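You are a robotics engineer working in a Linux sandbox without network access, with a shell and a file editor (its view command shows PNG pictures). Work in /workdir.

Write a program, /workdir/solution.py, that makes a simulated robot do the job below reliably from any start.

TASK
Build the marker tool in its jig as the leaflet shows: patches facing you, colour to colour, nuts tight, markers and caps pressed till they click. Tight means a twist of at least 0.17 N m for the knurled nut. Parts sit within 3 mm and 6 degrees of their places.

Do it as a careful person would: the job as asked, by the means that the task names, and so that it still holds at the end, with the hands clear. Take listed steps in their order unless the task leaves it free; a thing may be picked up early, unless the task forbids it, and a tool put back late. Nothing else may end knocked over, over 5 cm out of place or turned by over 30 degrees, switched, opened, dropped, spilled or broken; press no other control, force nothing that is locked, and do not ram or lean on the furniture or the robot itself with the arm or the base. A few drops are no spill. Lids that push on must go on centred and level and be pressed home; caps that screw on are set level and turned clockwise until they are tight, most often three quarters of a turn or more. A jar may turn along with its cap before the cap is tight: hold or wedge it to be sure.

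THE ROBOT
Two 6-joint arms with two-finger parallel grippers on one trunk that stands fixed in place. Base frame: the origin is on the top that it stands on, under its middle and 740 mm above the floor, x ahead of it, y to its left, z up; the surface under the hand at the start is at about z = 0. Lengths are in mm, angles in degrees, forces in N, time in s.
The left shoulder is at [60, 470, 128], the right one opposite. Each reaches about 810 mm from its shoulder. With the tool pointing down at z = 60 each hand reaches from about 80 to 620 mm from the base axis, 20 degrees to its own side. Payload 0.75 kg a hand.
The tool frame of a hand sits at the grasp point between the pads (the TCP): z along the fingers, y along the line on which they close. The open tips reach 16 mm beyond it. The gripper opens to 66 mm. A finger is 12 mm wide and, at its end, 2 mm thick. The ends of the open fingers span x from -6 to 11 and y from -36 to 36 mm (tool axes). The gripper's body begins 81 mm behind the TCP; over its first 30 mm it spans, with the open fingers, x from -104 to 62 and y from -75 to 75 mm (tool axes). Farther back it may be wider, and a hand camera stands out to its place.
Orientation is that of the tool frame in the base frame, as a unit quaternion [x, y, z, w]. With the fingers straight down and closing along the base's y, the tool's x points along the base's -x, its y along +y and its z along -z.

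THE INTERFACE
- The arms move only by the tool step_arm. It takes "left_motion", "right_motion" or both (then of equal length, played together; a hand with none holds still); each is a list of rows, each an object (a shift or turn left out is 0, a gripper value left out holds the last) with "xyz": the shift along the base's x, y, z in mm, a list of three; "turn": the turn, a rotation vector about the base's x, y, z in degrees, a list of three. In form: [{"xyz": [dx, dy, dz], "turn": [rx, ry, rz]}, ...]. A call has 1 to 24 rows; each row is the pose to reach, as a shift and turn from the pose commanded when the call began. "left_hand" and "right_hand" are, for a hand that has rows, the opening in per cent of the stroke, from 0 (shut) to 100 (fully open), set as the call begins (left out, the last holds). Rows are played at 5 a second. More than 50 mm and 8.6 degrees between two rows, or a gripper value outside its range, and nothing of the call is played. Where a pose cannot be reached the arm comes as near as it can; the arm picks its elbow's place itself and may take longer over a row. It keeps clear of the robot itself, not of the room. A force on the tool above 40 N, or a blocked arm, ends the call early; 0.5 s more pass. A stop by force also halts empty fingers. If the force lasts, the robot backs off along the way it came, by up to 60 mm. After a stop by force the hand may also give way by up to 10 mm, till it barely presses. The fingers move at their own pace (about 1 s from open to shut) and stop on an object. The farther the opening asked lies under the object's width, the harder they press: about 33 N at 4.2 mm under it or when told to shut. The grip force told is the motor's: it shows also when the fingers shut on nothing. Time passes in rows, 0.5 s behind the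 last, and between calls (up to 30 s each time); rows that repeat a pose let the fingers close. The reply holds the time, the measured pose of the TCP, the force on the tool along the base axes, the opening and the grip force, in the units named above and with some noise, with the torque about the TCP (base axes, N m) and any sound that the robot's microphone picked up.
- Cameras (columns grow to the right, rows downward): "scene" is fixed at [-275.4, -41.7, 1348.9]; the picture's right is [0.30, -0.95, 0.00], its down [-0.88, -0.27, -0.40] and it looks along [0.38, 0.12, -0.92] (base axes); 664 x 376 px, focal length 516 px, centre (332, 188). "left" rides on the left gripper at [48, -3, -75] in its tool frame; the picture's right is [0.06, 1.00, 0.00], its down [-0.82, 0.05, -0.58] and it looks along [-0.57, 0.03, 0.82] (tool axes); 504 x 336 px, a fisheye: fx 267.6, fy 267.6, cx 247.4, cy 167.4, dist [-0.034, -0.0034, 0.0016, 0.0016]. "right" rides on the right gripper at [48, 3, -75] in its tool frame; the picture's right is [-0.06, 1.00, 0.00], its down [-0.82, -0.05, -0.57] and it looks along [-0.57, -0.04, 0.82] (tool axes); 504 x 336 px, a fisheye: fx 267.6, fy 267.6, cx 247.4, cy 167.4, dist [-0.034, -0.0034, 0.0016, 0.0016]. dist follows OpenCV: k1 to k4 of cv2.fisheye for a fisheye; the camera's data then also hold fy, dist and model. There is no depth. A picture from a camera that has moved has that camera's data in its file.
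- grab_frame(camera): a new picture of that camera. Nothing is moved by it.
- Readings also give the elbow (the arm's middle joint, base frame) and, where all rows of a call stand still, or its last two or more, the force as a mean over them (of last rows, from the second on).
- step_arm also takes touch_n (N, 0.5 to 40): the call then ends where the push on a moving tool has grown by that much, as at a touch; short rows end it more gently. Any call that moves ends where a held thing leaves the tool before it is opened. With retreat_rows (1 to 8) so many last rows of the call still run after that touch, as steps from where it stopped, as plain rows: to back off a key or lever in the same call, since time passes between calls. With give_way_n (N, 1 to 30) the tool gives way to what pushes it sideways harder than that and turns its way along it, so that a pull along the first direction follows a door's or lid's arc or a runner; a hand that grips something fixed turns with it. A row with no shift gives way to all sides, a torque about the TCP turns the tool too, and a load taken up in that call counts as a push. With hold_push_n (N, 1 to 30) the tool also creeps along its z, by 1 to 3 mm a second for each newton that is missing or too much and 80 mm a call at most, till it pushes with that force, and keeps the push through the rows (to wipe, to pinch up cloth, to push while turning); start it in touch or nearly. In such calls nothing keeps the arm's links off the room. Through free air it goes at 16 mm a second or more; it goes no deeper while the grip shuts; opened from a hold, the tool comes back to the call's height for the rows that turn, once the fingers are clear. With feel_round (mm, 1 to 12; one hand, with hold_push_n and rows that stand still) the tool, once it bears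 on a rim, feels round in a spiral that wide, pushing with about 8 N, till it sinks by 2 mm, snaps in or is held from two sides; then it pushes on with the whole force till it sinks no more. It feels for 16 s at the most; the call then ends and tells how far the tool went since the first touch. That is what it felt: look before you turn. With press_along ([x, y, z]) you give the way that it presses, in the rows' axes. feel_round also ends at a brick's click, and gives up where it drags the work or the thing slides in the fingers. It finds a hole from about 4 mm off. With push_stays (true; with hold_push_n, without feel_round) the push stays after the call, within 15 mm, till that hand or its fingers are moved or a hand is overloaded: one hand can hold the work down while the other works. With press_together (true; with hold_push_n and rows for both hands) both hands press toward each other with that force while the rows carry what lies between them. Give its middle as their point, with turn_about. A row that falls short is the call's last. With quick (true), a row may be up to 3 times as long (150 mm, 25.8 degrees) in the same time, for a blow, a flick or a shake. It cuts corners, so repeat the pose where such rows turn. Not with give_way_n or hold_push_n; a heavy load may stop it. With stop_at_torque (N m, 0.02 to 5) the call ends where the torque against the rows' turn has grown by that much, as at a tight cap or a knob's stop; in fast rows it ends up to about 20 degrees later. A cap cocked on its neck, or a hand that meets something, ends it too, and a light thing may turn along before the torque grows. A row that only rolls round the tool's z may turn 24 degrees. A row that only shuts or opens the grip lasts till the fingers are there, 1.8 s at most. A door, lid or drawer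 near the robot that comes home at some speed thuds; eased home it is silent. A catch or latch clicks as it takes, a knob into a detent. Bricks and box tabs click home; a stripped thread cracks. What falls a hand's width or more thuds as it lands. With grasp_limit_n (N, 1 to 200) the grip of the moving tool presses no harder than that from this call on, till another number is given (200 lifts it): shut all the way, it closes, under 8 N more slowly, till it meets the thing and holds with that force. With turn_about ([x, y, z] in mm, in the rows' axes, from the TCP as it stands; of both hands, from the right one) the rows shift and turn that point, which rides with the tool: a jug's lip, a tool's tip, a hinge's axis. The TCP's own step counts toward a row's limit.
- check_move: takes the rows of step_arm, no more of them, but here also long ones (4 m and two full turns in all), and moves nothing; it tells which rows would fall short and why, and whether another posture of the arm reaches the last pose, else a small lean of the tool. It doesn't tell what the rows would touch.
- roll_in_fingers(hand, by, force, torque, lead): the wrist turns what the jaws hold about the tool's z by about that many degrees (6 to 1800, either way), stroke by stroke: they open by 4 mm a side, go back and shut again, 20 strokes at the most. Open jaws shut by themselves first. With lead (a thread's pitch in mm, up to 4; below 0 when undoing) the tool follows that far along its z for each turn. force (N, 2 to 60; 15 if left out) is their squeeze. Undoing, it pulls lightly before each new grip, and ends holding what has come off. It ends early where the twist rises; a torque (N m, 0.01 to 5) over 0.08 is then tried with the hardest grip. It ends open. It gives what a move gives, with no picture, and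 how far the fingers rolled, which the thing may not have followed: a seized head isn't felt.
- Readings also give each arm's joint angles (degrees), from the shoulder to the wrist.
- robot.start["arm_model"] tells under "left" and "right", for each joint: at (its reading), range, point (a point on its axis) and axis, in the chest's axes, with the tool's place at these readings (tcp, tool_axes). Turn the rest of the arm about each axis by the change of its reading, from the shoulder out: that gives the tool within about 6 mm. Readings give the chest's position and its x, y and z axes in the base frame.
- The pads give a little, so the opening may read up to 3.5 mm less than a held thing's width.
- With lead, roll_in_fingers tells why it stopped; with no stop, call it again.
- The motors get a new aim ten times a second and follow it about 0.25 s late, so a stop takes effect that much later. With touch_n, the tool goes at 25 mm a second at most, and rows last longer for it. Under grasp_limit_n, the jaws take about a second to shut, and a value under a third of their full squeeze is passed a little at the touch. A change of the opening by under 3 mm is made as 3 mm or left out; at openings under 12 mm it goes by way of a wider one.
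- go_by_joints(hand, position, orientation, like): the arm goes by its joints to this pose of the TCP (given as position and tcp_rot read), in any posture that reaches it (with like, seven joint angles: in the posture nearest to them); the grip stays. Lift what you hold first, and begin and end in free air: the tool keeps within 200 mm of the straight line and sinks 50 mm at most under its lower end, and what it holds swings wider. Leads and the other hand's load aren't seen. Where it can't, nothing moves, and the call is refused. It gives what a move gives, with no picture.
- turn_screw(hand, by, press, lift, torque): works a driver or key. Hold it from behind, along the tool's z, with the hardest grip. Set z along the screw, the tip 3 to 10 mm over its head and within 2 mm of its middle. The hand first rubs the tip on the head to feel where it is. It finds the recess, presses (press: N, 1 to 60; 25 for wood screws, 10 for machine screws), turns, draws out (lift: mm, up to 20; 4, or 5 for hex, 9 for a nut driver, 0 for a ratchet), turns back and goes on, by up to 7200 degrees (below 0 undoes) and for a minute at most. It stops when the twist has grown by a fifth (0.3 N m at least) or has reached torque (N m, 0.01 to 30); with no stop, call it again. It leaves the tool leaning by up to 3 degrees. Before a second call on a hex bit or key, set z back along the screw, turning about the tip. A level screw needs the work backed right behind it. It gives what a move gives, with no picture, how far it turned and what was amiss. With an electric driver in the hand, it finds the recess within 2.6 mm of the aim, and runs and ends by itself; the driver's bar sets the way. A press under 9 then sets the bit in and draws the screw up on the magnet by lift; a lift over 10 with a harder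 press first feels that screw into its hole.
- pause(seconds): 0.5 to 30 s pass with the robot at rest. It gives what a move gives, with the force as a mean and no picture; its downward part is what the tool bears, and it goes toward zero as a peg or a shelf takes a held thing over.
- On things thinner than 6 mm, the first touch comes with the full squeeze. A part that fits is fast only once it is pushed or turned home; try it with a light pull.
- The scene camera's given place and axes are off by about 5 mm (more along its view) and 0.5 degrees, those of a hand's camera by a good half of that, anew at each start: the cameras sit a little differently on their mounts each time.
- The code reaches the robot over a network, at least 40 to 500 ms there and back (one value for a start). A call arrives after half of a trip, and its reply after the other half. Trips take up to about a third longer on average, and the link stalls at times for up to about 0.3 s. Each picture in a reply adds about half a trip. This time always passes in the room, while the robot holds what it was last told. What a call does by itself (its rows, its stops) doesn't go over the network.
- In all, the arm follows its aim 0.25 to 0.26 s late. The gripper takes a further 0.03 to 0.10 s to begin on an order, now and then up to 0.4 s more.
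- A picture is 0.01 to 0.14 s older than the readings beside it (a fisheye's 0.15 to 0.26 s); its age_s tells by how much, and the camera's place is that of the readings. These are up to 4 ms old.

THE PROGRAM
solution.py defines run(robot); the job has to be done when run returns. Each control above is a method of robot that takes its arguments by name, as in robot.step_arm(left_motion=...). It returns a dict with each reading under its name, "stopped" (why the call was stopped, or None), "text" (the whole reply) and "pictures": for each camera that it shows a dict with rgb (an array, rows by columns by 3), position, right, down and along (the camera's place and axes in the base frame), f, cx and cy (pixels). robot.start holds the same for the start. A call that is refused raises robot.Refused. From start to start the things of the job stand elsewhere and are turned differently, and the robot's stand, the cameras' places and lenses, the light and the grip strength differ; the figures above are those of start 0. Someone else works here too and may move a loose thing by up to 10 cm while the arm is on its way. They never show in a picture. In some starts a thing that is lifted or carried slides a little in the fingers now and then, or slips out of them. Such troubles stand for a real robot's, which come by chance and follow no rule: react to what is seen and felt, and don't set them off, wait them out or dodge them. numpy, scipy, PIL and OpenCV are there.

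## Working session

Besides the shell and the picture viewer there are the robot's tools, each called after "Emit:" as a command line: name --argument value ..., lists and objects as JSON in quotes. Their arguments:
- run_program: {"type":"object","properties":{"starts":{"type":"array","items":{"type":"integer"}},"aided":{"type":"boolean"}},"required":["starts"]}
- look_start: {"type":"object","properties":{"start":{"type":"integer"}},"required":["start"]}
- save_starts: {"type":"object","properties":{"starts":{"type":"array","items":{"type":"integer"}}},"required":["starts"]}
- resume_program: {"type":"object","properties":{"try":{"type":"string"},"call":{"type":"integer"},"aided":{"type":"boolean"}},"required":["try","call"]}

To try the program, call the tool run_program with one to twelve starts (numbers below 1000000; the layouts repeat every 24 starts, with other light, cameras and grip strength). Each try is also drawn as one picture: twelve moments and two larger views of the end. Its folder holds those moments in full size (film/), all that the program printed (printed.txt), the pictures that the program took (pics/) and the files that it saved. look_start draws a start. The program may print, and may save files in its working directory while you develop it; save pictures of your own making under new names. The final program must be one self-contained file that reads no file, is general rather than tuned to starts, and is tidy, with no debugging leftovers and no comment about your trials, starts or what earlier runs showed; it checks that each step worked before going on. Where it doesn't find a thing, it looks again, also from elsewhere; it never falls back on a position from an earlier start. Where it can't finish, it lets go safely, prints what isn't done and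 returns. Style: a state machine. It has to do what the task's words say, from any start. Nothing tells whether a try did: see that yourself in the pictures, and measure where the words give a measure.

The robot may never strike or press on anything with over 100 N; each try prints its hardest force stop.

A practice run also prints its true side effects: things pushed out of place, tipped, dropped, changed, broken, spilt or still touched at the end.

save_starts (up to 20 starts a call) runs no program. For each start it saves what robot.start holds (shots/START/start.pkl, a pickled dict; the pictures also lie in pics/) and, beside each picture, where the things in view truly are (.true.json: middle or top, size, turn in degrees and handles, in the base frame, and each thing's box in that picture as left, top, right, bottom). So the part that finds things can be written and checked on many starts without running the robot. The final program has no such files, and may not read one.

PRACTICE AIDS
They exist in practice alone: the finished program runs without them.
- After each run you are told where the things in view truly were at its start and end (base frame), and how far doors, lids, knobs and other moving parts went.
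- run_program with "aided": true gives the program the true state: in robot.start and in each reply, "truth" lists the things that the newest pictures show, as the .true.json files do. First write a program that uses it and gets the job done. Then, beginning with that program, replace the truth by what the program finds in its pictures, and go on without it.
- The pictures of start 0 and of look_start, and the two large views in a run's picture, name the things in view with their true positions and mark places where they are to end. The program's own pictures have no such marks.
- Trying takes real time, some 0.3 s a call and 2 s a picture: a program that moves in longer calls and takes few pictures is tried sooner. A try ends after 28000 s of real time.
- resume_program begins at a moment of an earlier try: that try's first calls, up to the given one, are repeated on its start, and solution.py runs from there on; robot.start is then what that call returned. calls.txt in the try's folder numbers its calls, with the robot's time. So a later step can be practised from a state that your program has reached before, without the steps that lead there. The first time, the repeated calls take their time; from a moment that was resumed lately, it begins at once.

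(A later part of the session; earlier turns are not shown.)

```bash
cd /workdir; cat src/i_grasp.py src/g_room.py; cat /tmp/h1.py
```

```text
# ----------------------------------------------------------- planning grasps

PAD_MIDDLE, FINGER_END = 2.7, 16.0
HOVER = 42.0
LEFT_SHOULDER = Linkage("left").shoulder
# For each kind: its width in the fingers, the height of the grasp and that of the fingertips
# when the tool is upright, and how far it is lifted to come free.
GRIPS = {"housing": (34, 68, 59, 30), "plate": (34, 5.5, 1.8, 35), "spring": (20.4, 22, 17.5, 40),
         "plunger": (18, 43, 37, 40), "nut": (23.2, 11, 6, 40), "marker": (11.4, 58, 50, 48), "cap": (15.2, 31, 24, 45)}
LEANS = {"housing": (0, 15, -15, 30, -30), "plate": (0, 8, -8), "nut": (0,),
         "marker": (0, 15, 25, 35, 45, 55, 65, 75), "cap": (0, 12, 22, 32, 45, 55, 65)}
USUAL_LEANS = (0, 12, -12, 22, -22, 32, -32, 45, -45, 55, -55, 65, -65)


class Grasp:
    """A thing's pose in the hand, its width there, the point between the pads, and a cost."""

    def __init__(self, R, point, pad, width, cost):
        self.hold, self.point, self.width, self.cost = inverse(pose(point - R @ pad, R)), point, width, cost


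def grasps_of(thing, tilt, cramped):
    """The ways to hold a thing. One that is only ferried, to rest at a tilt, may be held at any slant or by its ends."""
    width, height, tips, _ = GRIPS[thing.kind]
    lying, upended, awkward = is_lying(thing.T), is_upended(thing.T), tilt is not None and thing.kind in ROUND
    length = 2 * thing.shape.middle[2]

    def pad(slant, edge):
        deep, slant = height - tips, math.radians(abs(slant))
        if lying or upended:
            over_bench = thing.shape.rounds[0, 4] if lying else length / 2
            deep = min(deep, (over_bench - 1.4 - 5.5 * math.sin(slant)) / max(math.cos(slant), 0.1))
        return np.array([PAD_MIDDLE + edge, 0, FINGER_END - deep])

    places = [(length / 2 if upended else height, 0, 0)]
    if awkward and thing.kind != "nut":
        places += [(z, 0, 5 + abs(z / length - 0.5) * 15) for z in length * np.array([0.08, 0.3, 0.92])] if lying else [
            (height, edge, 8) for edge in (-3.5, 3.5)]
    leans = range(-140, 141, 5 if cramped else 10) if awkward else LEANS.get(thing.kind, USUAL_LEANS)
    best_lean = (angle_between(thing.axis, EZ) + tilt) / 2 if awkward else 0
    for (z, edge, extra), lean, look in itertools.product(places, leans, (0,) if thing.kind in ROUND else (0, 180)):
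        if not lying or abs(lean) > 33:
            cost = extra + ((abs(lean) - best_lean) / 22) ** 2 + 3 * (lean < -20 and tilt is None)
            yield Grasp(tool_turn(look, lean), z * EZ, pad(90 * (1 + upended) - abs(lean), edge), width, cost)
    if awkward and lying and thing.kind in ("spring", "plunger", "cap"):
        for edge, slant, side in itertools.product((0, -3.5, 3.5), (0, 12, -12, 22, -22, 32, -32, 42, -42), (1, -1)):
            R = about(2, slant) @ np.c_[-side * EY, -side * EZ, EX]
            cost = 2 + 6 * (edge != 0) + (slant / 22) ** 2
            yield Grasp(R, thing.shape.middle, pad(slant, edge), np.ptp(thing.shape.rims[:, 2]), cost)


def spins_of(thing, T):
    """The poses that are as good as T, by the thing's symmetry."""
    if thing.kind not in ROUND:
        return [T @ flat_pose(0, 0, 0, a) for a in ((0, 180) if thing.kind == "plate" else (0,))]
    if is_lying(T):
        level = unit(np.cross(EZ, T[:3, 2]))
        return [pose(T[:3, 3], np.c_[np.cross(y, T[:3, 2]), y, T[:3, 2]]) for y in (level, -level)]
    return [T @ flat_pose(0, 0, 0, a) for a in range(0, 360, 15)]


def sources_of(thing):
    """The equal poses at which a thing may be taken."""
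    sources = spins_of(thing, thing.T)
    if thing.kind == "spring" and is_lying(thing.T):
        sources += spins_of(thing, end_for_end(thing))
    return sources


def reachable(arm, T):
    """The joint readings for a pose in the usual posture, or None."""
    return next((q for q in arm.solutions(T, 6) if q[4] > 14 and q[2] > 30), None)


def strain(q):
    return (abs(q[5]) / 150) ** 4 + (q[3] / 45) ** 2 + (max(55 - q[2], 0) / 15) ** 2 + (max(40 - q[4], 0) / 20) ** 2


def crowding(room, arm, q, width, thing):
    """A cost for how close the hand comes to other things; infinite where it would touch."""
    balls = body_balls(arm, q, width)
    fingers, floor = balls[:, 3] == 0, support(room.standing(), balls[:, :2])
    if (balls[:, 2] - floor).min() < -1:
        return math.inf
    balls[:, 2] = np.maximum(balls[:, 2], floor + 3)
    gaps = room.gaps(balls, [thing])
    finger_gap = gaps[fingers].min()
    body_gap = min(gaps[~fingers].min(), (balls[~fingers, 2] - balls[~fingers, 3]).min(), guard_gap(arm, q, width))
    if finger_gap < (-0.9 if room.cramped else 0.8) or body_gap < (0.3 if room.cramped else 3):
        return math.inf
    return 6 / (finger_gap + 1) + 25 / (body_gap + 2)


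def backed(T, distance):
    return T @ pose((0, 0, -distance))


def best_approach(room, arm, thing, poses, grasp, rise, bound=math.inf):
    """Of a thing's equal poses, the one best worked at with a grasp: (cost, pose, opening), or None."""
    best, options = None, []
    for T in poses:
        tool = T @ inverse(grasp.hold)
        qs = [reachable(arm, at) for at in (tool, backed(tool, HOVER), shifted(tool, rise * EZ))]
        if all(q is not None and np.abs(q - qs[0]).max() < 60 for q in qs):
            failures = sum(norm(twist_between(tool, other)) < 15 for other in room.shunned)
            options.append((max(strain(q) for q in qs) + 6 * failures, T, qs))
    for cost, T, qs in sorted(options, key=lambda option: option[0]):
        eye, point = arm.camera(qs[1])[:3, 3], place(T, [grasp.point])
        screens = [t for t in room.standing(thing) if t.kind in ROUND and t.distance(point)[0] > 8]
        if cost < bound and not any(t.hides(eye, point, 4)[0] for t in screens):
            for spare in (20, 12, 7):
                width, total = min(grasp.width + spare, 66), cost + 14 / spare
                for q, share in zip(qs, (1, 0.2, 0.2)):
                    if total < bound:
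                        total += share * crowding(room, arm, q, width, thing)
                if total < bound:
                    best, bound = (total, T, width), total
    return best


class Plan:
    """How an arm takes a thing (at one of its equal poses) and where it puts it."""

    def __init__(self, cost, arm, grasp, source, opening, target, release):
        self.cost, self.arm, self.grasp = cost, arm, grasp
        self.source, self.opening, self.target, self.release = source, opening, target, release


def takes_of(room, arm, thing, tilt=None):
    """The good ways to take a thing, the best first: (cost, grasp, pose, opening)."""
    takes, bound = [], math.inf
    for grasp in sorted(grasps_of(thing, tilt, room.cramped), key=lambda grasp: grasp.cost):
        take = grasp.cost < bound and best_approach(room, arm, thing, sources_of(thing), grasp, GRIPS[thing.kind][3])
        if take:
            takes.append((grasp.cost + take[0], grasp, *take[1:]))
            bound = bound if tilt is None else min(bound, takes[-1][0] + 5)
    return sorted(takes, key=lambda take: take[0])


def plan_move(room, arm, thing, takes, target, rise):
    """The best plan to bring a thing to a target from a height above it, or None."""
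    best, bound = None, math.inf
    for cost, grasp, source, opening in takes:
        put = cost + 1 < bound and best_approach(room, arm, thing, spins_of(thing, target), grasp, rise, bound - cost)
        if put:
            bound = cost + put[0]
            best = Plan(bound, arm, grasp, source, opening, *put[1:])
    return best


def plan_fit(room, arm, thing, goal, rise):
    return plan_move(room, arm, thing, takes_of(room, arm, thing), goal, rise)


def free_spots(room, thing, arm):
    """Free places on the bench where an arm may set a thing down for the left one, the best first."""
    points = Chart([], (120, 440, -80, 460), 20).points(10).reshape(-1, 3)
    gaps = np.min([t.distance(points) for t in room.standing(thing)], axis=0) - thing.shape.radius
    reach = lambda shoulder: np.linalg.norm((points - shoulder)[:, :2], axis=1)
    cost = 900 / np.clip(gaps, 1e-3, 70) + sum(np.maximum(np.abs(reach(shoulder) - 360) - 110, 0) ** 2 / 400
                                               for shoulder in (arm.shoulder, LEFT_SHOULDER))
    spots = []
    for i in np.argsort(cost):
        if cost[i] < 110 and all(norm(points[i, :2] - spot[:2]) > 35 for spot in spots):
            spots.append(points[i] * (1, 1, 0))
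    return spots[:8]


def resting_tilts(thing):
    """How a ferried thing may be set down. A fallen nut is stood up, a quarter of a turn at a time."""
    if thing.kind == "nut" and is_lying(thing.T):
        return 0, 90
    return (90,) if thing.axis[2] < 0.7 or thing.kind in ("cap", "marker") else (0,)


def resting_poses(thing, spot, tilt):
    if tilt:
        return [lying_pose(thing.shape, spot, yaw) for yaw in range(0, 360, 45)]
    return [flat_pose(*spot, yaw) for yaw in ((0,) if thing.kind in ROUND else range(0, 360, 45))]


def plan_aside(room, arm, left, thing, goal, rise, tilt):
    """A plan to set a thing down on the bench, from where the left arm can bring it on; or None."""
    takes, was = takes_of(room, arm, thing, tilt), thing.T
    for spot in free_spots(room, thing, arm) if takes else ():
        options = []
        for thing.T in resting_poses(thing, spot, tilt):
            if thing.kind == "nut" and tilt:
                onward = plan_move(room, left, thing, takes_of(room, left, thing, 0), pose(spot), 50)
            else:
                onward = plan_fit(room, left, thing, goal, rise)
            if onward is not None:
                options.append((onward.cost, thing.T))
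        thing.T = was
        for _, T in sorted(options, key=lambda option: option[0]):
            plan = plan_move(room, arm, thing, takes, T, 50)
            if plan is not None:
                return plan
    return None


def viewpoint(room, arm, point, look, far, skip, slant):
    """Joint readings from which the camera sees a point well, about along a heading; or None."""
    options = []
    for swing, lean, more in itertools.product((0, 25, -25, 55, -55), (5, -12, 22, 40), (0, 45, 100)):
        options.append((abs(swing) / 30 + abs(lean - slant) / 25 + more / 35, look + swing, lean, far + more))
    for _, toward, lean, distance in sorted(options):
        R = tool_turn(toward, lean)
        eye = point - distance * R @ arm.mount[:3, :3] @ unit([0, -0.26, 1])
        at = eye - R @ arm.true_mount()[:3, 3]
        q = reachable(arm, pose(at, R))
        if q is not None and norm(at - arm.shoulder) > 140 and room.clearance(arm, q, 66) > 10:
            if not any(t.hides(eye, point[None], 4)[0] for t in room.standing(*skip)):
                return q
    return None


# ------------------------------------------------------------- keeping clear

FINGER_STATIONS = np.array([16, 10, 4, -3, -11, -20, -30, -42, -55, -72])
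STRAYS = 43.0
FOOT_ZONE, POLE_ZONE = turned_shape((0, 86, 115)), turned_shape((0, 46, 53), (46, 900, 35))


def body_balls(arm, q, width):
    """Balls (x, y, z, radius) that cover an arm with its hand. The fingers are points and come first."""
    T, points, axes = arm.chain(q + arm.fix[:6])
    fingers = finger_points(width, FINGER_STATIONS).reshape(-1, 3)
    hand = np.vstack([np.c_[fingers, np.zeros(len(fingers))], HAND_BALLS])
    hand[:, :3] = place(T, hand[:, :3])
    shoulder, elbow, wrist = points[1:4]
    corner = shoulder + turn(-axes[1] * 11.31) @ (elbow - shoulder) * 0.98
    links = [(*(elbow + t * (wrist - elbow)), 36) for t in np.linspace(0.1, 0.9, 6)]
    links += [(*(p + side * 33 * axes[1]), 24) for p in (corner, elbow) for side in (-1, 1)]
    return np.vstack([hand, links]) + np.r_[arm.fix[12:], 0]


def guard_gap(arm, q, width):
    """How far the hand is from the zones round its arm's foot and the pole, which the robot guards by its readings."""
    gap, at = math.inf, arm.nominal(q)[:3, 3]
    for zone, middle, size in ((FOOT_ZONE, arm.shoulder * (1, 1, 0), 300), (POLE_ZONE, np.zeros(3), 230)):
        if norm((at - middle)[:2]) < size:
            balls = body_balls(arm, q - arm.fix[:6], width)
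            gap = min(gap, (zone.distance(balls[:, :3] - arm.fix[12:] - middle) - balls[:, 3]).min())
    return gap


def fixed_things():
    """The robot's pole and the arms' feet."""
    foot = turned_shape((0, 22, 112), (22, 150, 66))
    return [Thing("pole", turned_shape((0, 44, 52), (44, 900, 39)), pose()),
            Thing("foot", foot, pose((60, 470, 0))), Thing("foot", foot, pose((60, -470, 0)))]


class Room:
    """What the hands have to keep clear of."""

    def __init__(self):
        self.things = fixed_things()
        self.wall = 595.0
        self.cramped = False  # whether grasps may be planned without a margin
        self.shunned = []  # poses of the tool at which taking a part has failed

    def standing(self, *skip):
        return [t for t in self.things if t.T is not None and t not in skip]

    def gaps(self, balls, skip=()):
        """Each ball's distance from the nearest thing, up to 40 mm."""
        centres, radii = balls[:, :3], balls[:, 3]
        gaps = np.minimum(self.wall - centres[:, 1] - radii, 40.0)
        things = self.standing(*skip)
        middles, sizes = np.array([t.middle for t in things]), np.array([t.shape.radius for t in things])
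        near = np.linalg.norm(centres - middles[:, None], axis=2) < sizes[:, None] + radii + 40
        for thing, which in zip(things, near):
            if which.any():
                gaps[which] = np.minimum(gaps[which], thing.distance(centres[which]) - radii[which])
        return gaps

    def margins(self, arm, q, width):
        """How far an arm and its load are from all things, from the guarded zones, and from the layer where strays may be."""
        balls = body_balls(arm, q, width)
        if arm.load is not None:
            hull = place(arm.tool(q) @ arm.hold, arm.load.shape.hull)
            balls = np.vstack([balls, np.c_[hull, np.zeros(len(hull))]])
        strays = max([STRAYS] + [t.shape.rims[:, 2].max() + 13 for t in self.things if t.T is None])
        return np.array([self.gaps(balls, [arm.load]).min(), guard_gap(arm, q, width), (balls[:, 2] - balls[:, 3]).min() - strays])

    def clearance(self, arm, q, width):
        return self.margins(arm, q, width).min()

    def leg_is_free(self, arm, a, b, width, needs):
        """Whether the joints can go straight from a to b. needs gives the margins wanted at a point."""
        ends = arm.tool(a)[:3, 3], arm.tool(b)[:3, 3]
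        count = math.ceil(max(norm(ends[0] - ends[1]) / 18, np.abs(b - a).max() / 5, 1))
        for i in sorted(range(1, count + 1), key=lambda i: -(i & -i)):
            q = a + (b - a) * i / count
            if np.any(self.margins(arm, q, width) < needs(q)):
                return False
        return True

    def way(self, arm, goal, width, thorough=True):
        """Joint readings that lead to the goal through free air, or None."""
        ends = [(arm.tool(q)[:3, 3], self.margins(arm, q, width)) for q in (arm.q, goal)]
        for most, growth in ((18.0, 0.12), (9.0, 0.04))[:1 + thorough]:
            def needs(q):
                at = arm.tool(q)[:3, 3]
                return np.minimum(most, np.min([room - 2 + growth * norm(at - end) for end, room in ends], axis=0))

            def free(a, b):
                key = a.tobytes() + b.tobytes()
                if key not in known:
                    known[key] = self.leg_is_free(arm, a, b, width, needs)
                return known[key]

            known = {}
            way = plain_way(arm, goal, free)
            if way is not None:
                return way
        return grown_way(arm.q, goal, free) if thorough else None


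def detours(arm, q):
    """Joint readings above and beside q."""
    T = arm.tool(q)
    out = unit((T[:3, 3] - arm.shoulder) * (1, 1, 0))
    steps = ((50, 0), (110, 0), (60, 60), (60, -60), (170, 0), (130, 110), (130, -110), (0, 90))
    found = [arm.solve(shifted(T, up * EZ + away * out), q) for up, away in steps]
    return [new for new in found if new is not None] + [q - (0, lift, 0, 0, 0, 0) for lift in (8, 16) if q[1] > 0]


def plain_way(arm, goal, free):
    """The shortest of the ways over a few likely points whose legs are all free."""
    start = arm.q
    if free(start, goal):
        return [goal]
    firsts = [q for q in detours(arm, start) if free(start, q)]
    lasts = [q for q in detours(arm, goal) if free(q, goal)]
    high = [np.r_[max(q[0], 20), -5, 85, 0, 90, q[5]] for q in (start, goal, (start + goal) / 2)]
    ways = [[q] for q in firsts + lasts + detours(arm, (start + goal) / 2) + high] + [[a, b] for a in firsts for b in lasts]
    ways += [[a, m, b] for a in firsts[:2] for m in high for b in lasts[:2]]
    length = lambda way: np.abs(np.diff([start, *way, goal], axis=0)[:, :5]).sum() + 15 * len(way)
    for way in sorted(ways, key=length):
        if all(free(a, b) for a, b in zip([start] + way, way + [goal])):
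            return way + [goal]
    return None


def grown_way(start, goal, free):
    """A way found by growing random trees from both ends till they can be joined, or None."""
    random, trees = np.random.default_rng(0), ([[start]], [[goal]])
    low = np.maximum(np.minimum(start, goal) - (30, 40, 40, 30, 30, 30), JOINT_RANGE[:, 0] + 5)
    high = np.minimum(np.maximum(start, goal) + (30, 10, 25, 30, 30, 30), JOINT_RANGE[:, 1] - 5)
    nearest = lambda tree, q: min(tree, key=lambda branch: norm(branch[-1] - q))
    for n in range(500):
        aim = random.uniform(low, high)
        branch = nearest(trees[n % 2], aim)
        new = branch[-1] + unit(aim - branch[-1]) * random.uniform(4, 25)
        if new[4] > 12 and free(branch[-1], new):
            trees[n % 2].append(branch + [new])
            other = nearest(trees[1 - n % 2], new)
            if free(new, other[-1]):
                way = (branch + [new] + other[::-1])[::1 - 2 * (n % 2)]
                short = [0]
                while short[-1] < len(way) - 1:
                    at = short[-1]
                    short.append(next((k for k in range(len(way) - 1, at + 1, -1) if free(way[at], way[k])), at + 1))
                return [way[k] for k in short[1:]]
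    return None
import sys; sys.path.insert(0,'/workdir/dev')
from grips import *
import copy
def steady_view(views):
    fields = np.array([edge_map(view) for view in views])
    sizes = np.hypot(fields[..., 0], fields[..., 1])[..., None] + 1
    steady = copy.copy(views[-1])
    steady.cache = {"edges": (np.exp(np.log(sizes).mean(0)) * (fields / sizes).mean(0)).astype(np.float32)}
    return steady
def share_at(view,P,hold): return fit_edges(P.shape,view.tool@hold,[view],[0.01]*6,(),(1,))[1]
def go(g):
    P=Thing(g['kind'],SHAPES[g['kind']],None); taken=g['taken']; seen=[]; hold=taken; rows=[]
    tip=65*EZ*(g['kind']=='housing')
    for v,old,ok,k in zip(g['views'],g['old'],g['ok'],g['calls']):
        fresh,s=held_part(v,P,hold,g['point']); s0=share_at(v,P,hold); d=place(fresh,tip)-place(hold,tip)
        if not seen or s>s0+0.3 and norm(d)>1.5: seen,taken=[],(fresh if norm(twist_between(taken,fresh))>3.5 else taken)
        seen.append(v); hold,sj=held_part(steady_view(seen[:1]+seen[1:][-2:]),P,taken,g['point'])
        rows.append(dict(k=k,gain=s-s0,d=d,n=len(seen),new=place(hold,tip)-place(g['taken'],tip),old=place(old,tip)-place(g['taken'],tip),ok=ok,s=s,sj=sj,hold=hold))
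    for v in g['views']: v.cache.clear()
    return dict(run=g['run'],name=g['name'],kind=g['kind'],rows=rows,R=g['taken'][:3,:3])
if __name__=='__main__':
    G=[g for g in all_grips() if g['kind']!='spring']; part=int(sys.argv[1])
    pickle.dump([go(g) for g in G[part::2]],open(f'/tmp/h1_{part}.pkl','wb'))
```

```bash
cd /workdir; cat src/c_view.py src/e_fit.py src/f_parts.py; cat dev/off.py
```

```text
# ------------------------------------------------------------------ pictures

class View:
    """A picture of a hand's fisheye camera, with the camera's true pose."""

    def __init__(self, arm, picture):
        self.arm, self.width, self.rgb = arm, arm.width, picture["rgb"]
        self.f, self.centre = picture["f"], np.array([picture["cx"], picture["cy"]])
        self.dist = np.asarray(picture["dist"], float)
        u, _, vt = np.linalg.svd(np.c_[picture["right"], picture["down"], picture["along"]])
        self.told = pose(picture["position"], u @ vt) @ inverse(arm.mount)
        self.near = arm.q.copy()
        arm.reading_bias.append(place(inverse(arm.read), self.told[:3, 3]))
        self.q = self.T = self.tool = None
        self.cache = {}
        self.locate()

    def locate(self):
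        self.q = self.arm.refine(self.near, self.told @ pose(-np.median(self.arm.reading_bias, axis=0)))
        self.set_pose(self.arm.camera(self.q))

    def set_pose(self, T):
        self.T, self.tool = T, T @ inverse(self.arm.true_mount())

    @property
    def eye(self):
        return self.T[:3, 3]

    def stretch(self, theta):
        t2, k = theta * theta, self.dist
        return 1 + t2 * (k[0] + t2 * (k[1] + t2 * (k[2] + t2 * k[3])))

    def pixels(self, local):
        """Where points given in the camera's axes show."""
        r = np.hypot(local[..., 0], local[..., 1]) + 1e-9
        theta = np.minimum(np.arctan2(r, local[..., 2]), 1.6)
        return self.centre + local[..., :2] * (self.f * theta * self.stretch(theta) / r)[..., None]

    def project(self, points):
        return self.pixels((np.asarray(points, float) - self.eye) @ self.T[:3, :3])

    def local_rays(self, uv):
        xy = (np.asarray(uv, float) - self.centre) / self.f
        r = np.hypot(xy[..., 0], xy[..., 1]) + 1e-12
        theta = r
        for _ in range(5):
            theta = r / self.stretch(theta)
        return np.concatenate([xy * (np.sin(theta) / r)[..., None], np.cos(theta)[..., None]], -1)

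    def rays(self, uv):
        return self.local_rays(uv) @ self.T[:3, :3].T

    def on_level(self, uv, z):
        rays = self.rays(uv)
        return self.eye + rays * ((z - self.eye[2]) / np.minimum(rays[..., 2], -1e-3))[..., None]

    def lens_mask(self):
        v, u = np.indices(self.rgb.shape[:2])
        return np.hypot(u - self.centre[0], v - self.centre[1]) < 1.03 * self.f


def sample(image, uv, interpolation=cv2.INTER_LINEAR):
    """An image's values at any array of pixel places; zero outside it."""
    flat = np.asarray(uv, np.float32).reshape(-1, 2)
    count = len(flat)
    flat = np.concatenate([flat, np.zeros((1024 - count % 1024, 2), np.float32)]).reshape(-1, 1024, 2)
    values = cv2.remap(image, flat, None, interpolation)
    return values.reshape((-1,) + image.shape[2:])[:count].reshape(np.shape(uv)[:-1] + image.shape[2:])


# --------------------------------------------------------------- calibration

FIX_SPREAD = np.array([1.0, 0.6, 0.8, 2, 2, 2.5, 3, 3, 3, 0.3, 0.3, 0.1, 4, 4, 3])
VIEW_SPREAD = np.array([0.35, 0.35, 0.35, 0.08, 0.08, 0.08])


def find_features(views):
    """Each view's SIFT features, leaving out the fingers, which are dark in all views."""
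    sift, found = cv2.SIFT_create(nfeatures=1100, contrastThreshold=0.01), []
    for view in views:
        same = np.array([v.rgb.max(2) for v in views if v.arm is view.arm])
        light = np.percentile(same, 80, axis=0)
        mask = cv2.erode((light > 0.5 * np.percentile(light, 80)).astype(np.uint8), np.ones((9, 9)))
        keys, marks = sift.detectAndCompute(cv2.cvtColor(view.rgb, cv2.COLOR_RGB2GRAY), mask)
        found.append((np.array([k.pt for k in keys]) - 0.25, np.sqrt(marks / marks.sum(1, keepdims=True))))
    return found


def match_pair(a, b, features_a, features_b, slack):
    """Pairs of features that look alike and whose rays meet, within slack radians, over the bench."""
    rays_a, rays_b, base = a.rays(features_a[0]), b.rays(features_b[0]), b.eye - a.eye
    alike = features_a[1] @ features_b[1].T
    if slack < 0.02:
        alike = np.where(np.abs(unit(np.cross(base, rays_a)) @ rays_b.T) < 2 * slack, alike, 0.0)
    i, j = np.arange(len(alike)), alike.argmax(1)
    second, best = np.sqrt(np.maximum(2 - 2 * np.partition(alike, -2, axis=1)[:, -2:], 0)).T
    keep = (best < 0.8 * second) & (best < 0.45) & (alike.argmax(0)[j] == i)
    i, j = i[keep], j[keep]
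    normal = np.cross(rays_a[i], rays_b[j])
    sine = np.linalg.norm(normal, axis=1) + 1e-9
    far_a, far_b = ((np.cross(base, r) * normal).sum(1) / sine ** 2 for r in (rays_b[j], rays_a[i]))
    height = a.eye[2] + far_a * rays_a[i, 2]
    keep = ((np.minimum(far_a, far_b) > 100) & (far_a < 900) & (np.abs(height - 120) < 160 + 600 * slack)
            & (np.abs(normal @ base) / sine < slack * np.maximum(far_a, far_b)))
    return i[keep], j[keep]


def link_tracks(views, features, slack):
    """Rows of (view, track, u, v) for the features that several views share."""
    parent = {}

    def root(key):
        while parent.setdefault(key, key) != key:
            key = parent[key]
        return key

    for m, n in itertools.combinations(range(len(views)), 2):
        for i, j in zip(*match_pair(views[m], views[n], features[m], features[n], slack)):
            parent[root((m, i))] = root((n, j))
    tracks = {}
    for key in list(parent):
        tracks.setdefault(root(key), []).append(key)
    tracks = [t for t in tracks.values() if len(t) > 2 and len({m for m, _ in t}) == len(t)]
    return np.array([(m, k, *features[m][0][i]) for k, t in enumerate(tracks) for m, i in t])


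def adjust_bundle(arms, views, seen, scales):
    """Fits the arms' corrections to the tracks. Returns the well seen points."""
    which, track, uv = seen[:, 0].astype(int), seen[:, 1].astype(int), seen[:, 2:]
    count, points_count, lens = len(views), track.max() + 1, views[0]
    size = 15 * len(arms) + 6 * count
    spread = np.r_[np.tile(FIX_SPREAD, len(arms)), np.tile(VIEW_SPREAD, count)]
    own, points = np.zeros((count, 6)), None
    for scale in scales:
        poses = np.array([twisted(v.arm.camera(v.q), t) for v, t in zip(views, own)])
        R, eye = poses[which, :3, :3], poses[which, :3, 3]
        if points is None:
            rays = np.einsum("nij,nj->ni", R, lens.local_rays(uv))
            across = np.eye(3) - rays[:, :, None] * rays[:, None]
            A, b = np.zeros((points_count, 3, 3)) + 1e-6 * np.eye(3), np.zeros((points_count, 3))
            np.add.at(A, track, across)
            np.add.at(b, track, np.einsum("nij,nj->ni", across, eye))
            points = np.linalg.solve(A, b[..., None])[..., 0]
        reach = points[track] - eye
        local = np.einsum("nji,nj->ni", R, reach)
        error = lens.pixels(local) - uv
        by_point = np.stack([(lens.pixels(local + 1e-3 * R[:, k]) - uv - error) * 1e3 for k in range(3)], -1)
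        by_view = np.concatenate([-by_point, np.radians(np.cross(by_point, reach[:, None]))], -1)
        weight = 4 / scale ** 2 / (1 + (error ** 2).sum(1) / scale ** 2) ** 2
        weigh = lambda A, B: weight[:, None, None] * (A.transpose(0, 2, 1) @ B)
        U, V = np.zeros((count, 6, 6)), np.zeros((points_count, 3, 3)) + 1e-5 * np.eye(3)
        W = np.zeros((count, points_count, 6, 3))
        pull_view, pull_point = np.zeros((count, 6, 1)), np.zeros((points_count, 3, 1))
        np.add.at(U, which, weigh(by_view, by_view))
        np.add.at(V, track, weigh(by_point, by_point))
        np.add.at(pull_view, which, weigh(by_view, error[..., None]))
        np.add.at(pull_point, track, weigh(by_point, error[..., None]))
        W[which, track] = weigh(by_view, by_point)
        V = np.linalg.inv(V)
        Y = (W @ V).transpose(0, 2, 1, 3).reshape(6 * count, -1)
        W = W.transpose(0, 2, 1, 3).reshape(6 * count, -1)
        S, chain = -Y @ W.T, np.c_[np.zeros((6 * count, size - 6 * count)), np.eye(6 * count)]
        for n, view in enumerate(views):
            rows, first = slice(6 * n, 6 * n + 6), 15 * arms.index(view.arm)
            S[rows, rows] += U[n]
            chain[rows, first:first + 15] = view.arm.camera_jacobian(view.q)
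        now = np.concatenate([arm.fix for arm in arms] + [own.ravel()])
        step = -np.linalg.solve(chain.T @ S @ chain + np.diag(spread ** -2.0),
                                chain.T @ (pull_view.ravel() - Y @ pull_point.ravel()) + now / spread ** 2)
        points -= (V @ (pull_point + (W.T @ (chain @ step)).reshape(-1, 3, 1)))[..., 0]
        for n, arm in enumerate(arms):
            arm.fix += step[15 * n:15 * n + 15]
        own += step[15 * len(arms):].reshape(-1, 6)
    for view, twist in zip(views, own):
        view.set_pose(twisted(view.arm.camera(view.q), twist))
    good = np.hypot(*error.T) < 1.2
    print(len(seen), good.sum(), np.bincount(which[good], minlength=count), np.sqrt((own ** 2).mean(0)).round(2))  # DEV
    return points[np.bincount(track[good], minlength=points_count) > 2]


def calibrate(arms, views):
    """Finds both arms' corrections from views of the bench. Returns points of the scene."""
    for view in views:
        view.locate()
    features = find_features(views)
    adjust_bundle(arms, views, link_tracks(views, features, 0.1), [24] * 2 + [12] * 2 + [6] * 3 + [3] * 3 + [1.5] * 3)
    return adjust_bundle(arms, views, link_tracks(views, features, 0.008), [3] * 2 + [1.5] * 3 + [1.0] * 3)


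# ------------------------------------------------------------- fitting edges

def open_mask(view):
    """The pixels that show neither the fingers nor the lens's rim."""
    if "open" not in view.cache:
        mask = view.lens_mask().astype(np.uint8)
        back = inverse(view.arm.true_mount())
        for finger in finger_points(view.width, np.linspace(16, -68, 20), (0, 0.5, 1)):
            uv = view.pixels(place(back, finger))
            for a in range(19):
                cv2.fillConvexPoly(mask, cv2.convexHull(np.vstack([uv[a::20], uv[a + 1::20]]).astype(np.int32)), 0)
        view.cache["open"] = cv2.erode(mask, np.ones((7, 7)), borderType=cv2.BORDER_CONSTANT, borderValue=0)
    return view.cache["open"]


def in_sight(view, points, others=(), margin=1.0):
    """Where points show in a view, and which of them nothing hides."""
    uv = view.project(points)
    seen = sample(open_mask(view), uv, cv2.INTER_NEAREST) > 0
    for other in others:
        if seen.any() and lies_between(other, view.eye, points[seen]):
            seen[seen] = ~other.hides(view.eye, points[seen], margin)
    return uv, seen


def lies_between(thing, eye, points):
    reach, to = points - eye, thing.middle - eye
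    along = np.clip(reach @ to / (reach ** 2).sum(1), 0, 1)
    return ((reach * along[:, None] - to) ** 2).sum(1).min() < (thing.shape.radius + 3) ** 2


def edge_map(view):
    """How strong an edge each pixel has, in units of the grain, as a vector of twice its direction."""
    if "edges" not in view.cache:
        rgb = view.rgb.astype(np.float32)
        grey = rgb.mean(2, keepdims=True)
        image = cv2.GaussianBlur(grey + 1.6 * (rgb - grey), (0, 0), 0.7)
        gx, gy = cv2.Scharr(image, -1, 1, 0), cv2.Scharr(image, -1, 0, 1)
        field = np.dstack([(gx * gx - gy * gy).sum(2), 2 * (gx * gy).sum(2)])
        grain = np.percentile(np.hypot(field[..., 0], field[..., 1])[open_mask(view) > 0], 35)
        view.cache["edges"] = field / np.float32(grain)
    return view.cache["edges"]


def edge_samples(view, shape, T, others=(), spacing=2.5):
    """A shape's visible edge points: where they are, where they show, and the normals there."""
    eye = place(inverse(T), view.eye)
    edges = shape.seen_edges(eye, max(1, int(spacing * norm(eye - shape.middle) / view.f / EDGE_STEP)))
    points = place(T, edges[:, :3])
    uv, seen = in_sight(view, points, others)
    points, uv = points[seen], uv[seen]
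    along = view.project(points + 0.1 * edges[seen, 3:] @ T[:3, :3].T) - uv
    long = np.hypot(*along.T) > 0.03 * view.f / norm(eye - shape.middle)
    return points[long], uv[long], unit(along[long, ::-1] * (1, -1))


def across(field, uv, normals):
    """The strength of the edges at uv that lie across the normals."""
    values = sample(field, uv)
    nx, ny = normals[..., 0], normals[..., 1]
    return values[..., 0] * (nx * nx - ny * ny) + values[..., 1] * 2 * nx * ny


def nearest_edges(view, uv, normals, reach):
    """For each sample, the distance along its normal to the likeliest edge, and how clear that is."""
    steps = np.arange(-math.ceil(2 * reach) - 2, math.ceil(2 * reach) + 3.0)
    places = uv[:, None] + steps[:, None] * normals[:, None]
    along = normals[:, None, ::-1] * (1.0, -1.0)
    strength = np.maximum(sum(across(edge_map(view), places + k * along, normals[:, None]) for k in (-1, 0, 1)) / 3, 0)
    strength = np.sqrt(strength) * sample(open_mask(view), places, cv2.INTER_NEAREST)
    before, here, after = strength[:, :-2], strength[:, 1:-1], strength[:, 2:]
    peak = (here >= before) & (here > after)
    offset = steps[1:-1] + np.clip(0.5 * (after - before) / np.maximum(2 * here - before - after, 1e-6), -0.5, 0.5)
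    clear = peak * here ** 2 / (here ** 2 + 10) * (0.5 + 0.5 * here / (here.max(1, keepdims=True) + 1e-6))
    best = (np.arange(len(uv)), (clear * np.exp(-0.5 * (offset / reach) ** 2)).argmax(1))
    return offset[best], clear[best]


def fit_edges(shape, T, views, spread, others=(), reaches=(4, 3, 2, 1.5, 1, 1), axes=None, about=None):
    """Moves a shape from T until its edges lie on those of the views.

    spread is how far T may be off: shift and turn about the given axes.
    Returns the pose, and the share of its edges that were found.
    """
    axes = np.kron(np.eye(2), np.eye(3) if axes is None else axes)
    about = place(T, shape.middle if about is None else about)
    first, moved, share = T, np.zeros(6), 0.0
    for reach in reaches:
        A, b = np.diag(np.asarray(spread, float) ** -2), -moved / np.square(spread)
        found = count = 0
        for view in views:
            points, uv, normals = edge_samples(view, shape, T, others)
            if len(points) < 4:
                continue
            offset, clear = nearest_edges(view, uv, normals, reach)
            shift = np.stack([((view.project(points + 0.01 * e) - uv) * normals).sum(1) * 100 for e in np.eye(3)], 1)
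            J = np.c_[shift, np.radians(np.cross(points - about - axes[:3, :3] @ moved[:3], shift))] @ axes
            weight = clear / (1 + (offset / reach) ** 2) ** 2
            weight *= 2 / reach / (1 + weight.sum() / 150)
            A += J.T @ (J * weight[:, None])
            b += J.T @ (weight * offset)
            found, count = found + (clear * np.exp(-0.5 * (offset / 0.9) ** 2)).sum(), count + len(points)
        moved += np.linalg.solve(A, b)
        T, share = twisted(first, axes @ moved, about), found / (count + 10)
    return T, share


# --------------------------------------------------------------------- parts

COLOURS = ("orange", "purple", "teal")
ROUND = ("spring", "plunger", "nut", "marker", "cap")
BORES, STUDS = (-30.0, 0.0, 30.0), (-66.0, 66.0)
HOUSING_TOP, PLATE_TOP, SEAT = 80.0, 90.0, 10.0


def jig_solids():
    boxes = [(-109.5, 109.5, -44, 44, 0, 10)]
    for side in (-1, 1):
        span = lambda a, b: sorted((side * a, side * b))
        boxes += [(*span(56, 85), -23.8, 23.8, 10, 74.7), (*span(78.3, 85), -23.8, 23.8, 74.7, 84.5),
                  (*span(56, 78.3), -23.8, -17.4, 74.7, 84.5), (*span(56, 78.3), 17.4, 23.8, 74.7, 84.5)]
    return boxes, [], [ring(10, 4.7, x, y) for x in (-98, 98) for y in (-33, 33)]


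def housing_solids(z):
    return ([(-78, 78, -17, 17, z + 64.7, z + 80), (-46.5, 46.5, -17, 17, z + 8.3, z + 64.7)],
            [(0, 0, z, z + 3, 30)] + [(x, 0, z + 80, z + 98, 2.3) for x in STUDS],
            [mark + z * np.eye(6)[2] for x in BORES for mark in (ring(80, 11.25, x), patch(x))])


def spring_wire():
    turns = np.linspace(0, 7.5, 240)
    z = np.interp(turns, (0, 0.9, 6.6, 7.5), (0.7, 1.9, 28.1, 29.3))
    return np.c_[9.5 * np.cos(2 * np.pi * turns), 9.5 * np.sin(2 * np.pi * turns), z]


def patch(x):
    return outline(*[(x + dx, -17, z) for dx, z in ((-11.4, 51.3), (11.4, 51.3), (11.4, 75.7), (-11.4, 75.7))])


SHAPES = {
    "jig": Shape(*jig_solids()),
    "loaded jig": Shape(*(a + b for a, b in zip(jig_solids(), housing_solids(SEAT)))),
    "marker rack": Shape([(-85, 85, -85, 25, 0, 8.5), (-75, 75, -16, 16, 8.5, 40.5)],
                         [(x, -62, 8.5, 23.5, 4.9) for x in (-52, 0, 52)]),
    "plate rack": Shape([(-90, 90, -90.5, 28.6, 0, 8), (-49, -42, -23, 23, 8, 16), (42, 49, -23, 23, 8, 16)],
                        [(x, -62.6, 8, 20.3, 6.4) for x in (-55, 0, 55)]),
    "housing": Shape(*housing_solids(0)),
    "plate": Shape([(-78, 78, -17, 17, 0, 10)], (),
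                   [ring(10, 10.2, x) for x in BORES] + [ring(10, 3.5, x) for x in STUDS]),
    "spring": turned_shape((0, 30, 10.2), clear=True),
    "plunger": turned_shape((2, 34.5, 10.95), (34.5, 50, 9), marks=[ring(50, 6.1)]),
    "nut": turned_shape((5.8, 14.05, 11.8), (14.05, 16, 11), (0, 5.8, 7), smooth=True, marks=[
        ring(*circle) for circle in ((0, 3.15), (0, 7), (5.8, 11.8), (14.05, 11.8), (16, 11), (16, 3.15))]),
    "marker": turned_shape((0, 20, 5), (20, 82.3, 5.7), (82.3, 84.6, 6.85), (84.6, 100, 5.2), (100, 105.6, 4.6),
                           (105.6, 114.7, 3), (114.7, 119, 1.7), (119, 122, 1.1), smooth=True, marks=[
        ring(*circle) for circle in ((0, 5), (84.6, 6.85), (84.6, 5.2), (105.6, 4.3), (114.7, 1.8))]),
    "cap": turned_shape((0, 47, 7.4), (47, 49.1, 6.6), marks=[ring(0, 7.35), ring(0, 5.9), ring(49.1, 6.6)], smooth=True),
}
import sys,pickle,glob,time,types
import numpy as np
np.set_printoptions(suppress=True,precision=2,linewidth=170)
SRC=''.join(open(f).read() for f in sorted(glob.glob('/workdir/src/*.py')))
import os; open('/workdir/dev/prog.%d'%os.getpid(),'w').write(SRC); os.replace('/workdir/dev/prog.%d'%os.getpid(),'/workdir/dev/prog.py'); sys.path.insert(0,'/workdir/dev'); sys.dont_write_bytecode=True
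import prog; from prog import *
def load(name):
    D=pickle.load(open(f'/workdir/runs/{name}/log.pkl','rb'))
    cell=types.SimpleNamespace(robot=types.SimpleNamespace(start=D['start']))
    arms=[Arm(cell,h) for h in('left','right')]; views=[]
    for n,(c,k,r) in enumerate(D['log']):
        if 'left_position' in r:
            for a in arms: a.take(r)
        if c=='grab_frame' and k['camera']!='scene':
            v=View(arms[k['camera']=='right'],r['pictures'][k['camera']]); v.call=n+1; v.truth=r.get('truth'); views.append(v)
    return arms,views,D
def sheet(ims,cols,f='/workdir/v/a.png'):
    w=max(i.shape[1] for i in ims);h=max(i.shape[0] for i in ims); M=np.zeros((h*((len(ims)+cols-1)//cols),w*cols,3),np.uint8)
    for k,i in enumerate(ims): M[(k//cols)*h:(k//cols)*h+i.shape[0],(k%cols)*w:(k%cols)*w+i.shape[1]]=i if i.ndim==3 else i[...,None]
    cv2.imwrite(f,M[...,::-1])
def ortho(views,o,ex,ey,w,h,s=5,mincos=0.5,grid=10,gain=1.6):
    o,ex,ey=map(lambda a:np.array(a,float),(o,ex,ey)); n=np.cross(ex,ey)
    u,v=np.meshgrid((np.arange(int(w*s))+.5)/s-w/2,h/2-(np.arange(int(h*s))+.5)/s); P=o+u[...,None]*ex+v[...,None]*ey
    L=[sample(V.rgb,V.project(P),cv2.INTER_CUBIC) for V in views if unit(V.eye-o)@n>mincos]
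    A=(255*np.clip(np.median(L,0)*gain/255,0,1)**0.75).astype(np.uint8)
    for x in np.arange(-(w//2//grid)*grid,w/2,grid):
        for y in np.arange(-(h//2//grid)*grid,h/2,grid): cv2.circle(A,(int((x+w/2)*s),int((h/2-y)*s)),1+int(x==0 and y==0),(255,255,0) if x and y else (255,0,0),-1)
    return A
def load19():
    arms,views,D=load('009_start19'); fixes,Ts=pickle.load(open('/workdir/dev/c19.pkl','rb'))
    for a,f in zip(arms,fixes): a.fix[:]=f
    for v in views: v.locate()
    for v,T in zip(views,Ts): v.set_pose(T)
    return arms,views,D
def crop(v,p,r=45,s=4,gain=1.7):
    u=v.project(p) if len(p)==3 else np.array(p); M=np.array([[-s,0,(r+u[0])*s],[0,-s,(r+u[1])*s]])
    A=cv2.warpAffine(v.rgb,M,(2*r*s,2*r*s),flags=cv2.INTER_CUBIC)
    return (255*np.clip(A*gain/255,0,1)**0.75).astype(np.uint8),M
import os
def cal(name,n=None):
    arms,views,D=load(name); f=f'/workdir/runs/{name}/cal.pkl'; views=views[:n]
    if not os.path.exists(f):
        use=[a for a in arms if any(v.arm is a for v in views)]
        pts=calibrate(use,views); pickle.dump(([a.fix for a in arms],[v.T for v in views],pts),open(f,'wb'))
    fixes,Ts,pts=pickle.load(open(f,'rb'))
    for a,x in zip(arms,fixes): a.fix[:]=x
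    for v,T in zip(views,Ts): v.locate(); v.set_pose(T)
    return arms,views,pts
RUNS=['010_start%d'%s for s in(29,32,41,47,33,36)]
def big(r): return [Thing(k,SHAPES[k],T) for k,T in pickle.load(open(f'/workdir/runs/{r}/big.pkl','rb'))]
def to_mine(r):
    from truth import truth
    TR=truth(int(r.split('start')[1])); B={t.kind:t for t in big(r)}
    a=np.array([[t for t in TR if t['name'].endswith(n)][0]['centre'][:2] for n in('housing','plate','orange marker')]); b=np.array([B[k].T[:2,3] for k in('housing','plate','marker rack')])
    A,Bc=a-a.mean(0),b-b.mean(0); th=np.arctan2((A[:,0]*Bc[:,1]-A[:,1]*Bc[:,0]).sum(),(A*Bc).sum()); R=about(2,np.degrees(th))
    T=pose(np.r_[b.mean(0),0]-R@np.r_[a.mean(0),0],R)
    for t in TR: t['p']=place(T,t['centre'])
    return TR
import pickle as _pk
class _U(_pk.Unpickler):
    def persistent_load(s,k):
        return None if k=='robot' else {} if k=='cache' else SHAPES[k[6:]] if k.startswith('shape:') else getattr(prog,k[6:])
def state(run,n): return _U(open('/workdir/runs/%s/state%d.pkl'%(run,n),'rb')).load()
def log(run): return pickle.load(open(f'/workdir/runs/{run}/log.pkl','rb'))
def trace(run,a=0,b=None,side='left'):
    D=log(run); L=Linkage(side); k0=side=='right'; G=D['log']
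    for i,(n,k,r) in list(enumerate(G))[a:b]:
        if side+'_position' not in r or n=='grab_frame': print(D['first']+i+1,n); continue
        T=pose(r[side+'_position'],Rotation.from_quat(r[side+'_tcp_rot']).as_matrix()); q=L.refine(np.delete(np.array(r[side+'_joint angles'],float),2),T)
        aim=G[min(i+1,len(G)-1)][2]['_arms'][k0]['aim_q']; L.fix=r['_arms'][k0]['fix']
        print(D['first']+i+1,n[:4],len(k.get(side+'_motion',[])),L.tool(q)[:3,3],'d',twist_between(T,L.nominal(aim)).round(1),'dq',aim-q,'F',np.array(r.get(side+'_mean force',r[side+'_force'])),r[side+'_width'],r['stopped'] or '')
def pics(run,calls=None):
    D=log(run); return [list(r['pictures'].values())[0]['rgb'] for i,(n,k,r) in enumerate(D['log']) if n=='grab_frame' and (calls is None or D['first']+i+1 in calls)]
def bright(i,g=1.7): return (255*np.clip(i*g/255,0,1)**0.75).astype(np.uint8)
def plot(curves,w=420,h=320,title=''):
    A=np.full((h,w,3),255,np.uint8); al=np.vstack([np.c_[x,y] for x,y in curves]); lo,hi=al.min(0),al.max(0); hi=np.maximum(hi,lo+1e-6)
    f=lambda p:np.c_[20+(p[:,0]-lo[0])/(hi[0]-lo[0])*(w-40),h-20-(p[:,1]-lo[1])/(hi[1]-lo[1])*(h-50)].astype(np.int32)
    for k,(x,y) in enumerate(curves):
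        P=f(np.c_[x,y]); col=[(200,0,0),(0,130,0),(0,0,220),(200,120,0),(150,0,150),(0,150,150)][k%6]; cv2.polylines(A,[P],False,col,1,cv2.LINE_AA)
        for p in P: cv2.circle(A,tuple(map(int,p)),2,col,-1)
    cv2.putText(A,'%s x %.2f..%.2f y %.2f..%.2f'%(title,lo[0],hi[0],lo[1],hi[1]),(5,15),0,0.45,(0,0,0),1,cv2.LINE_AA); return A
def views_of(run,c):
    """views of a run's pictures, by call number, with the calibration of cell c"""
    D=log(run); out={}
    for i,(n,k,r) in enumerate(D['log']):
        if 'left_position' in r:
            for a in c.arms: a.take(r)
        if n=='grab_frame': out[D['first']+i+1]=View(c.arms[k['camera']=='right'],r['pictures'][k['camera']])
    return out
def drawn(v,th,r=45,s=4,gain=1.7,T=None):
    T=th.T if T is None else T; A,M=crop(v,place(T,th.shape.middle),r,s,gain)
    for u in edge_samples(v,th.shape,T,spacing=2.5)[1]: cv2.circle(A,tuple(int(x) for x in M@np.r_[u,1]),1,(255,0,0),-1)
    return A
```

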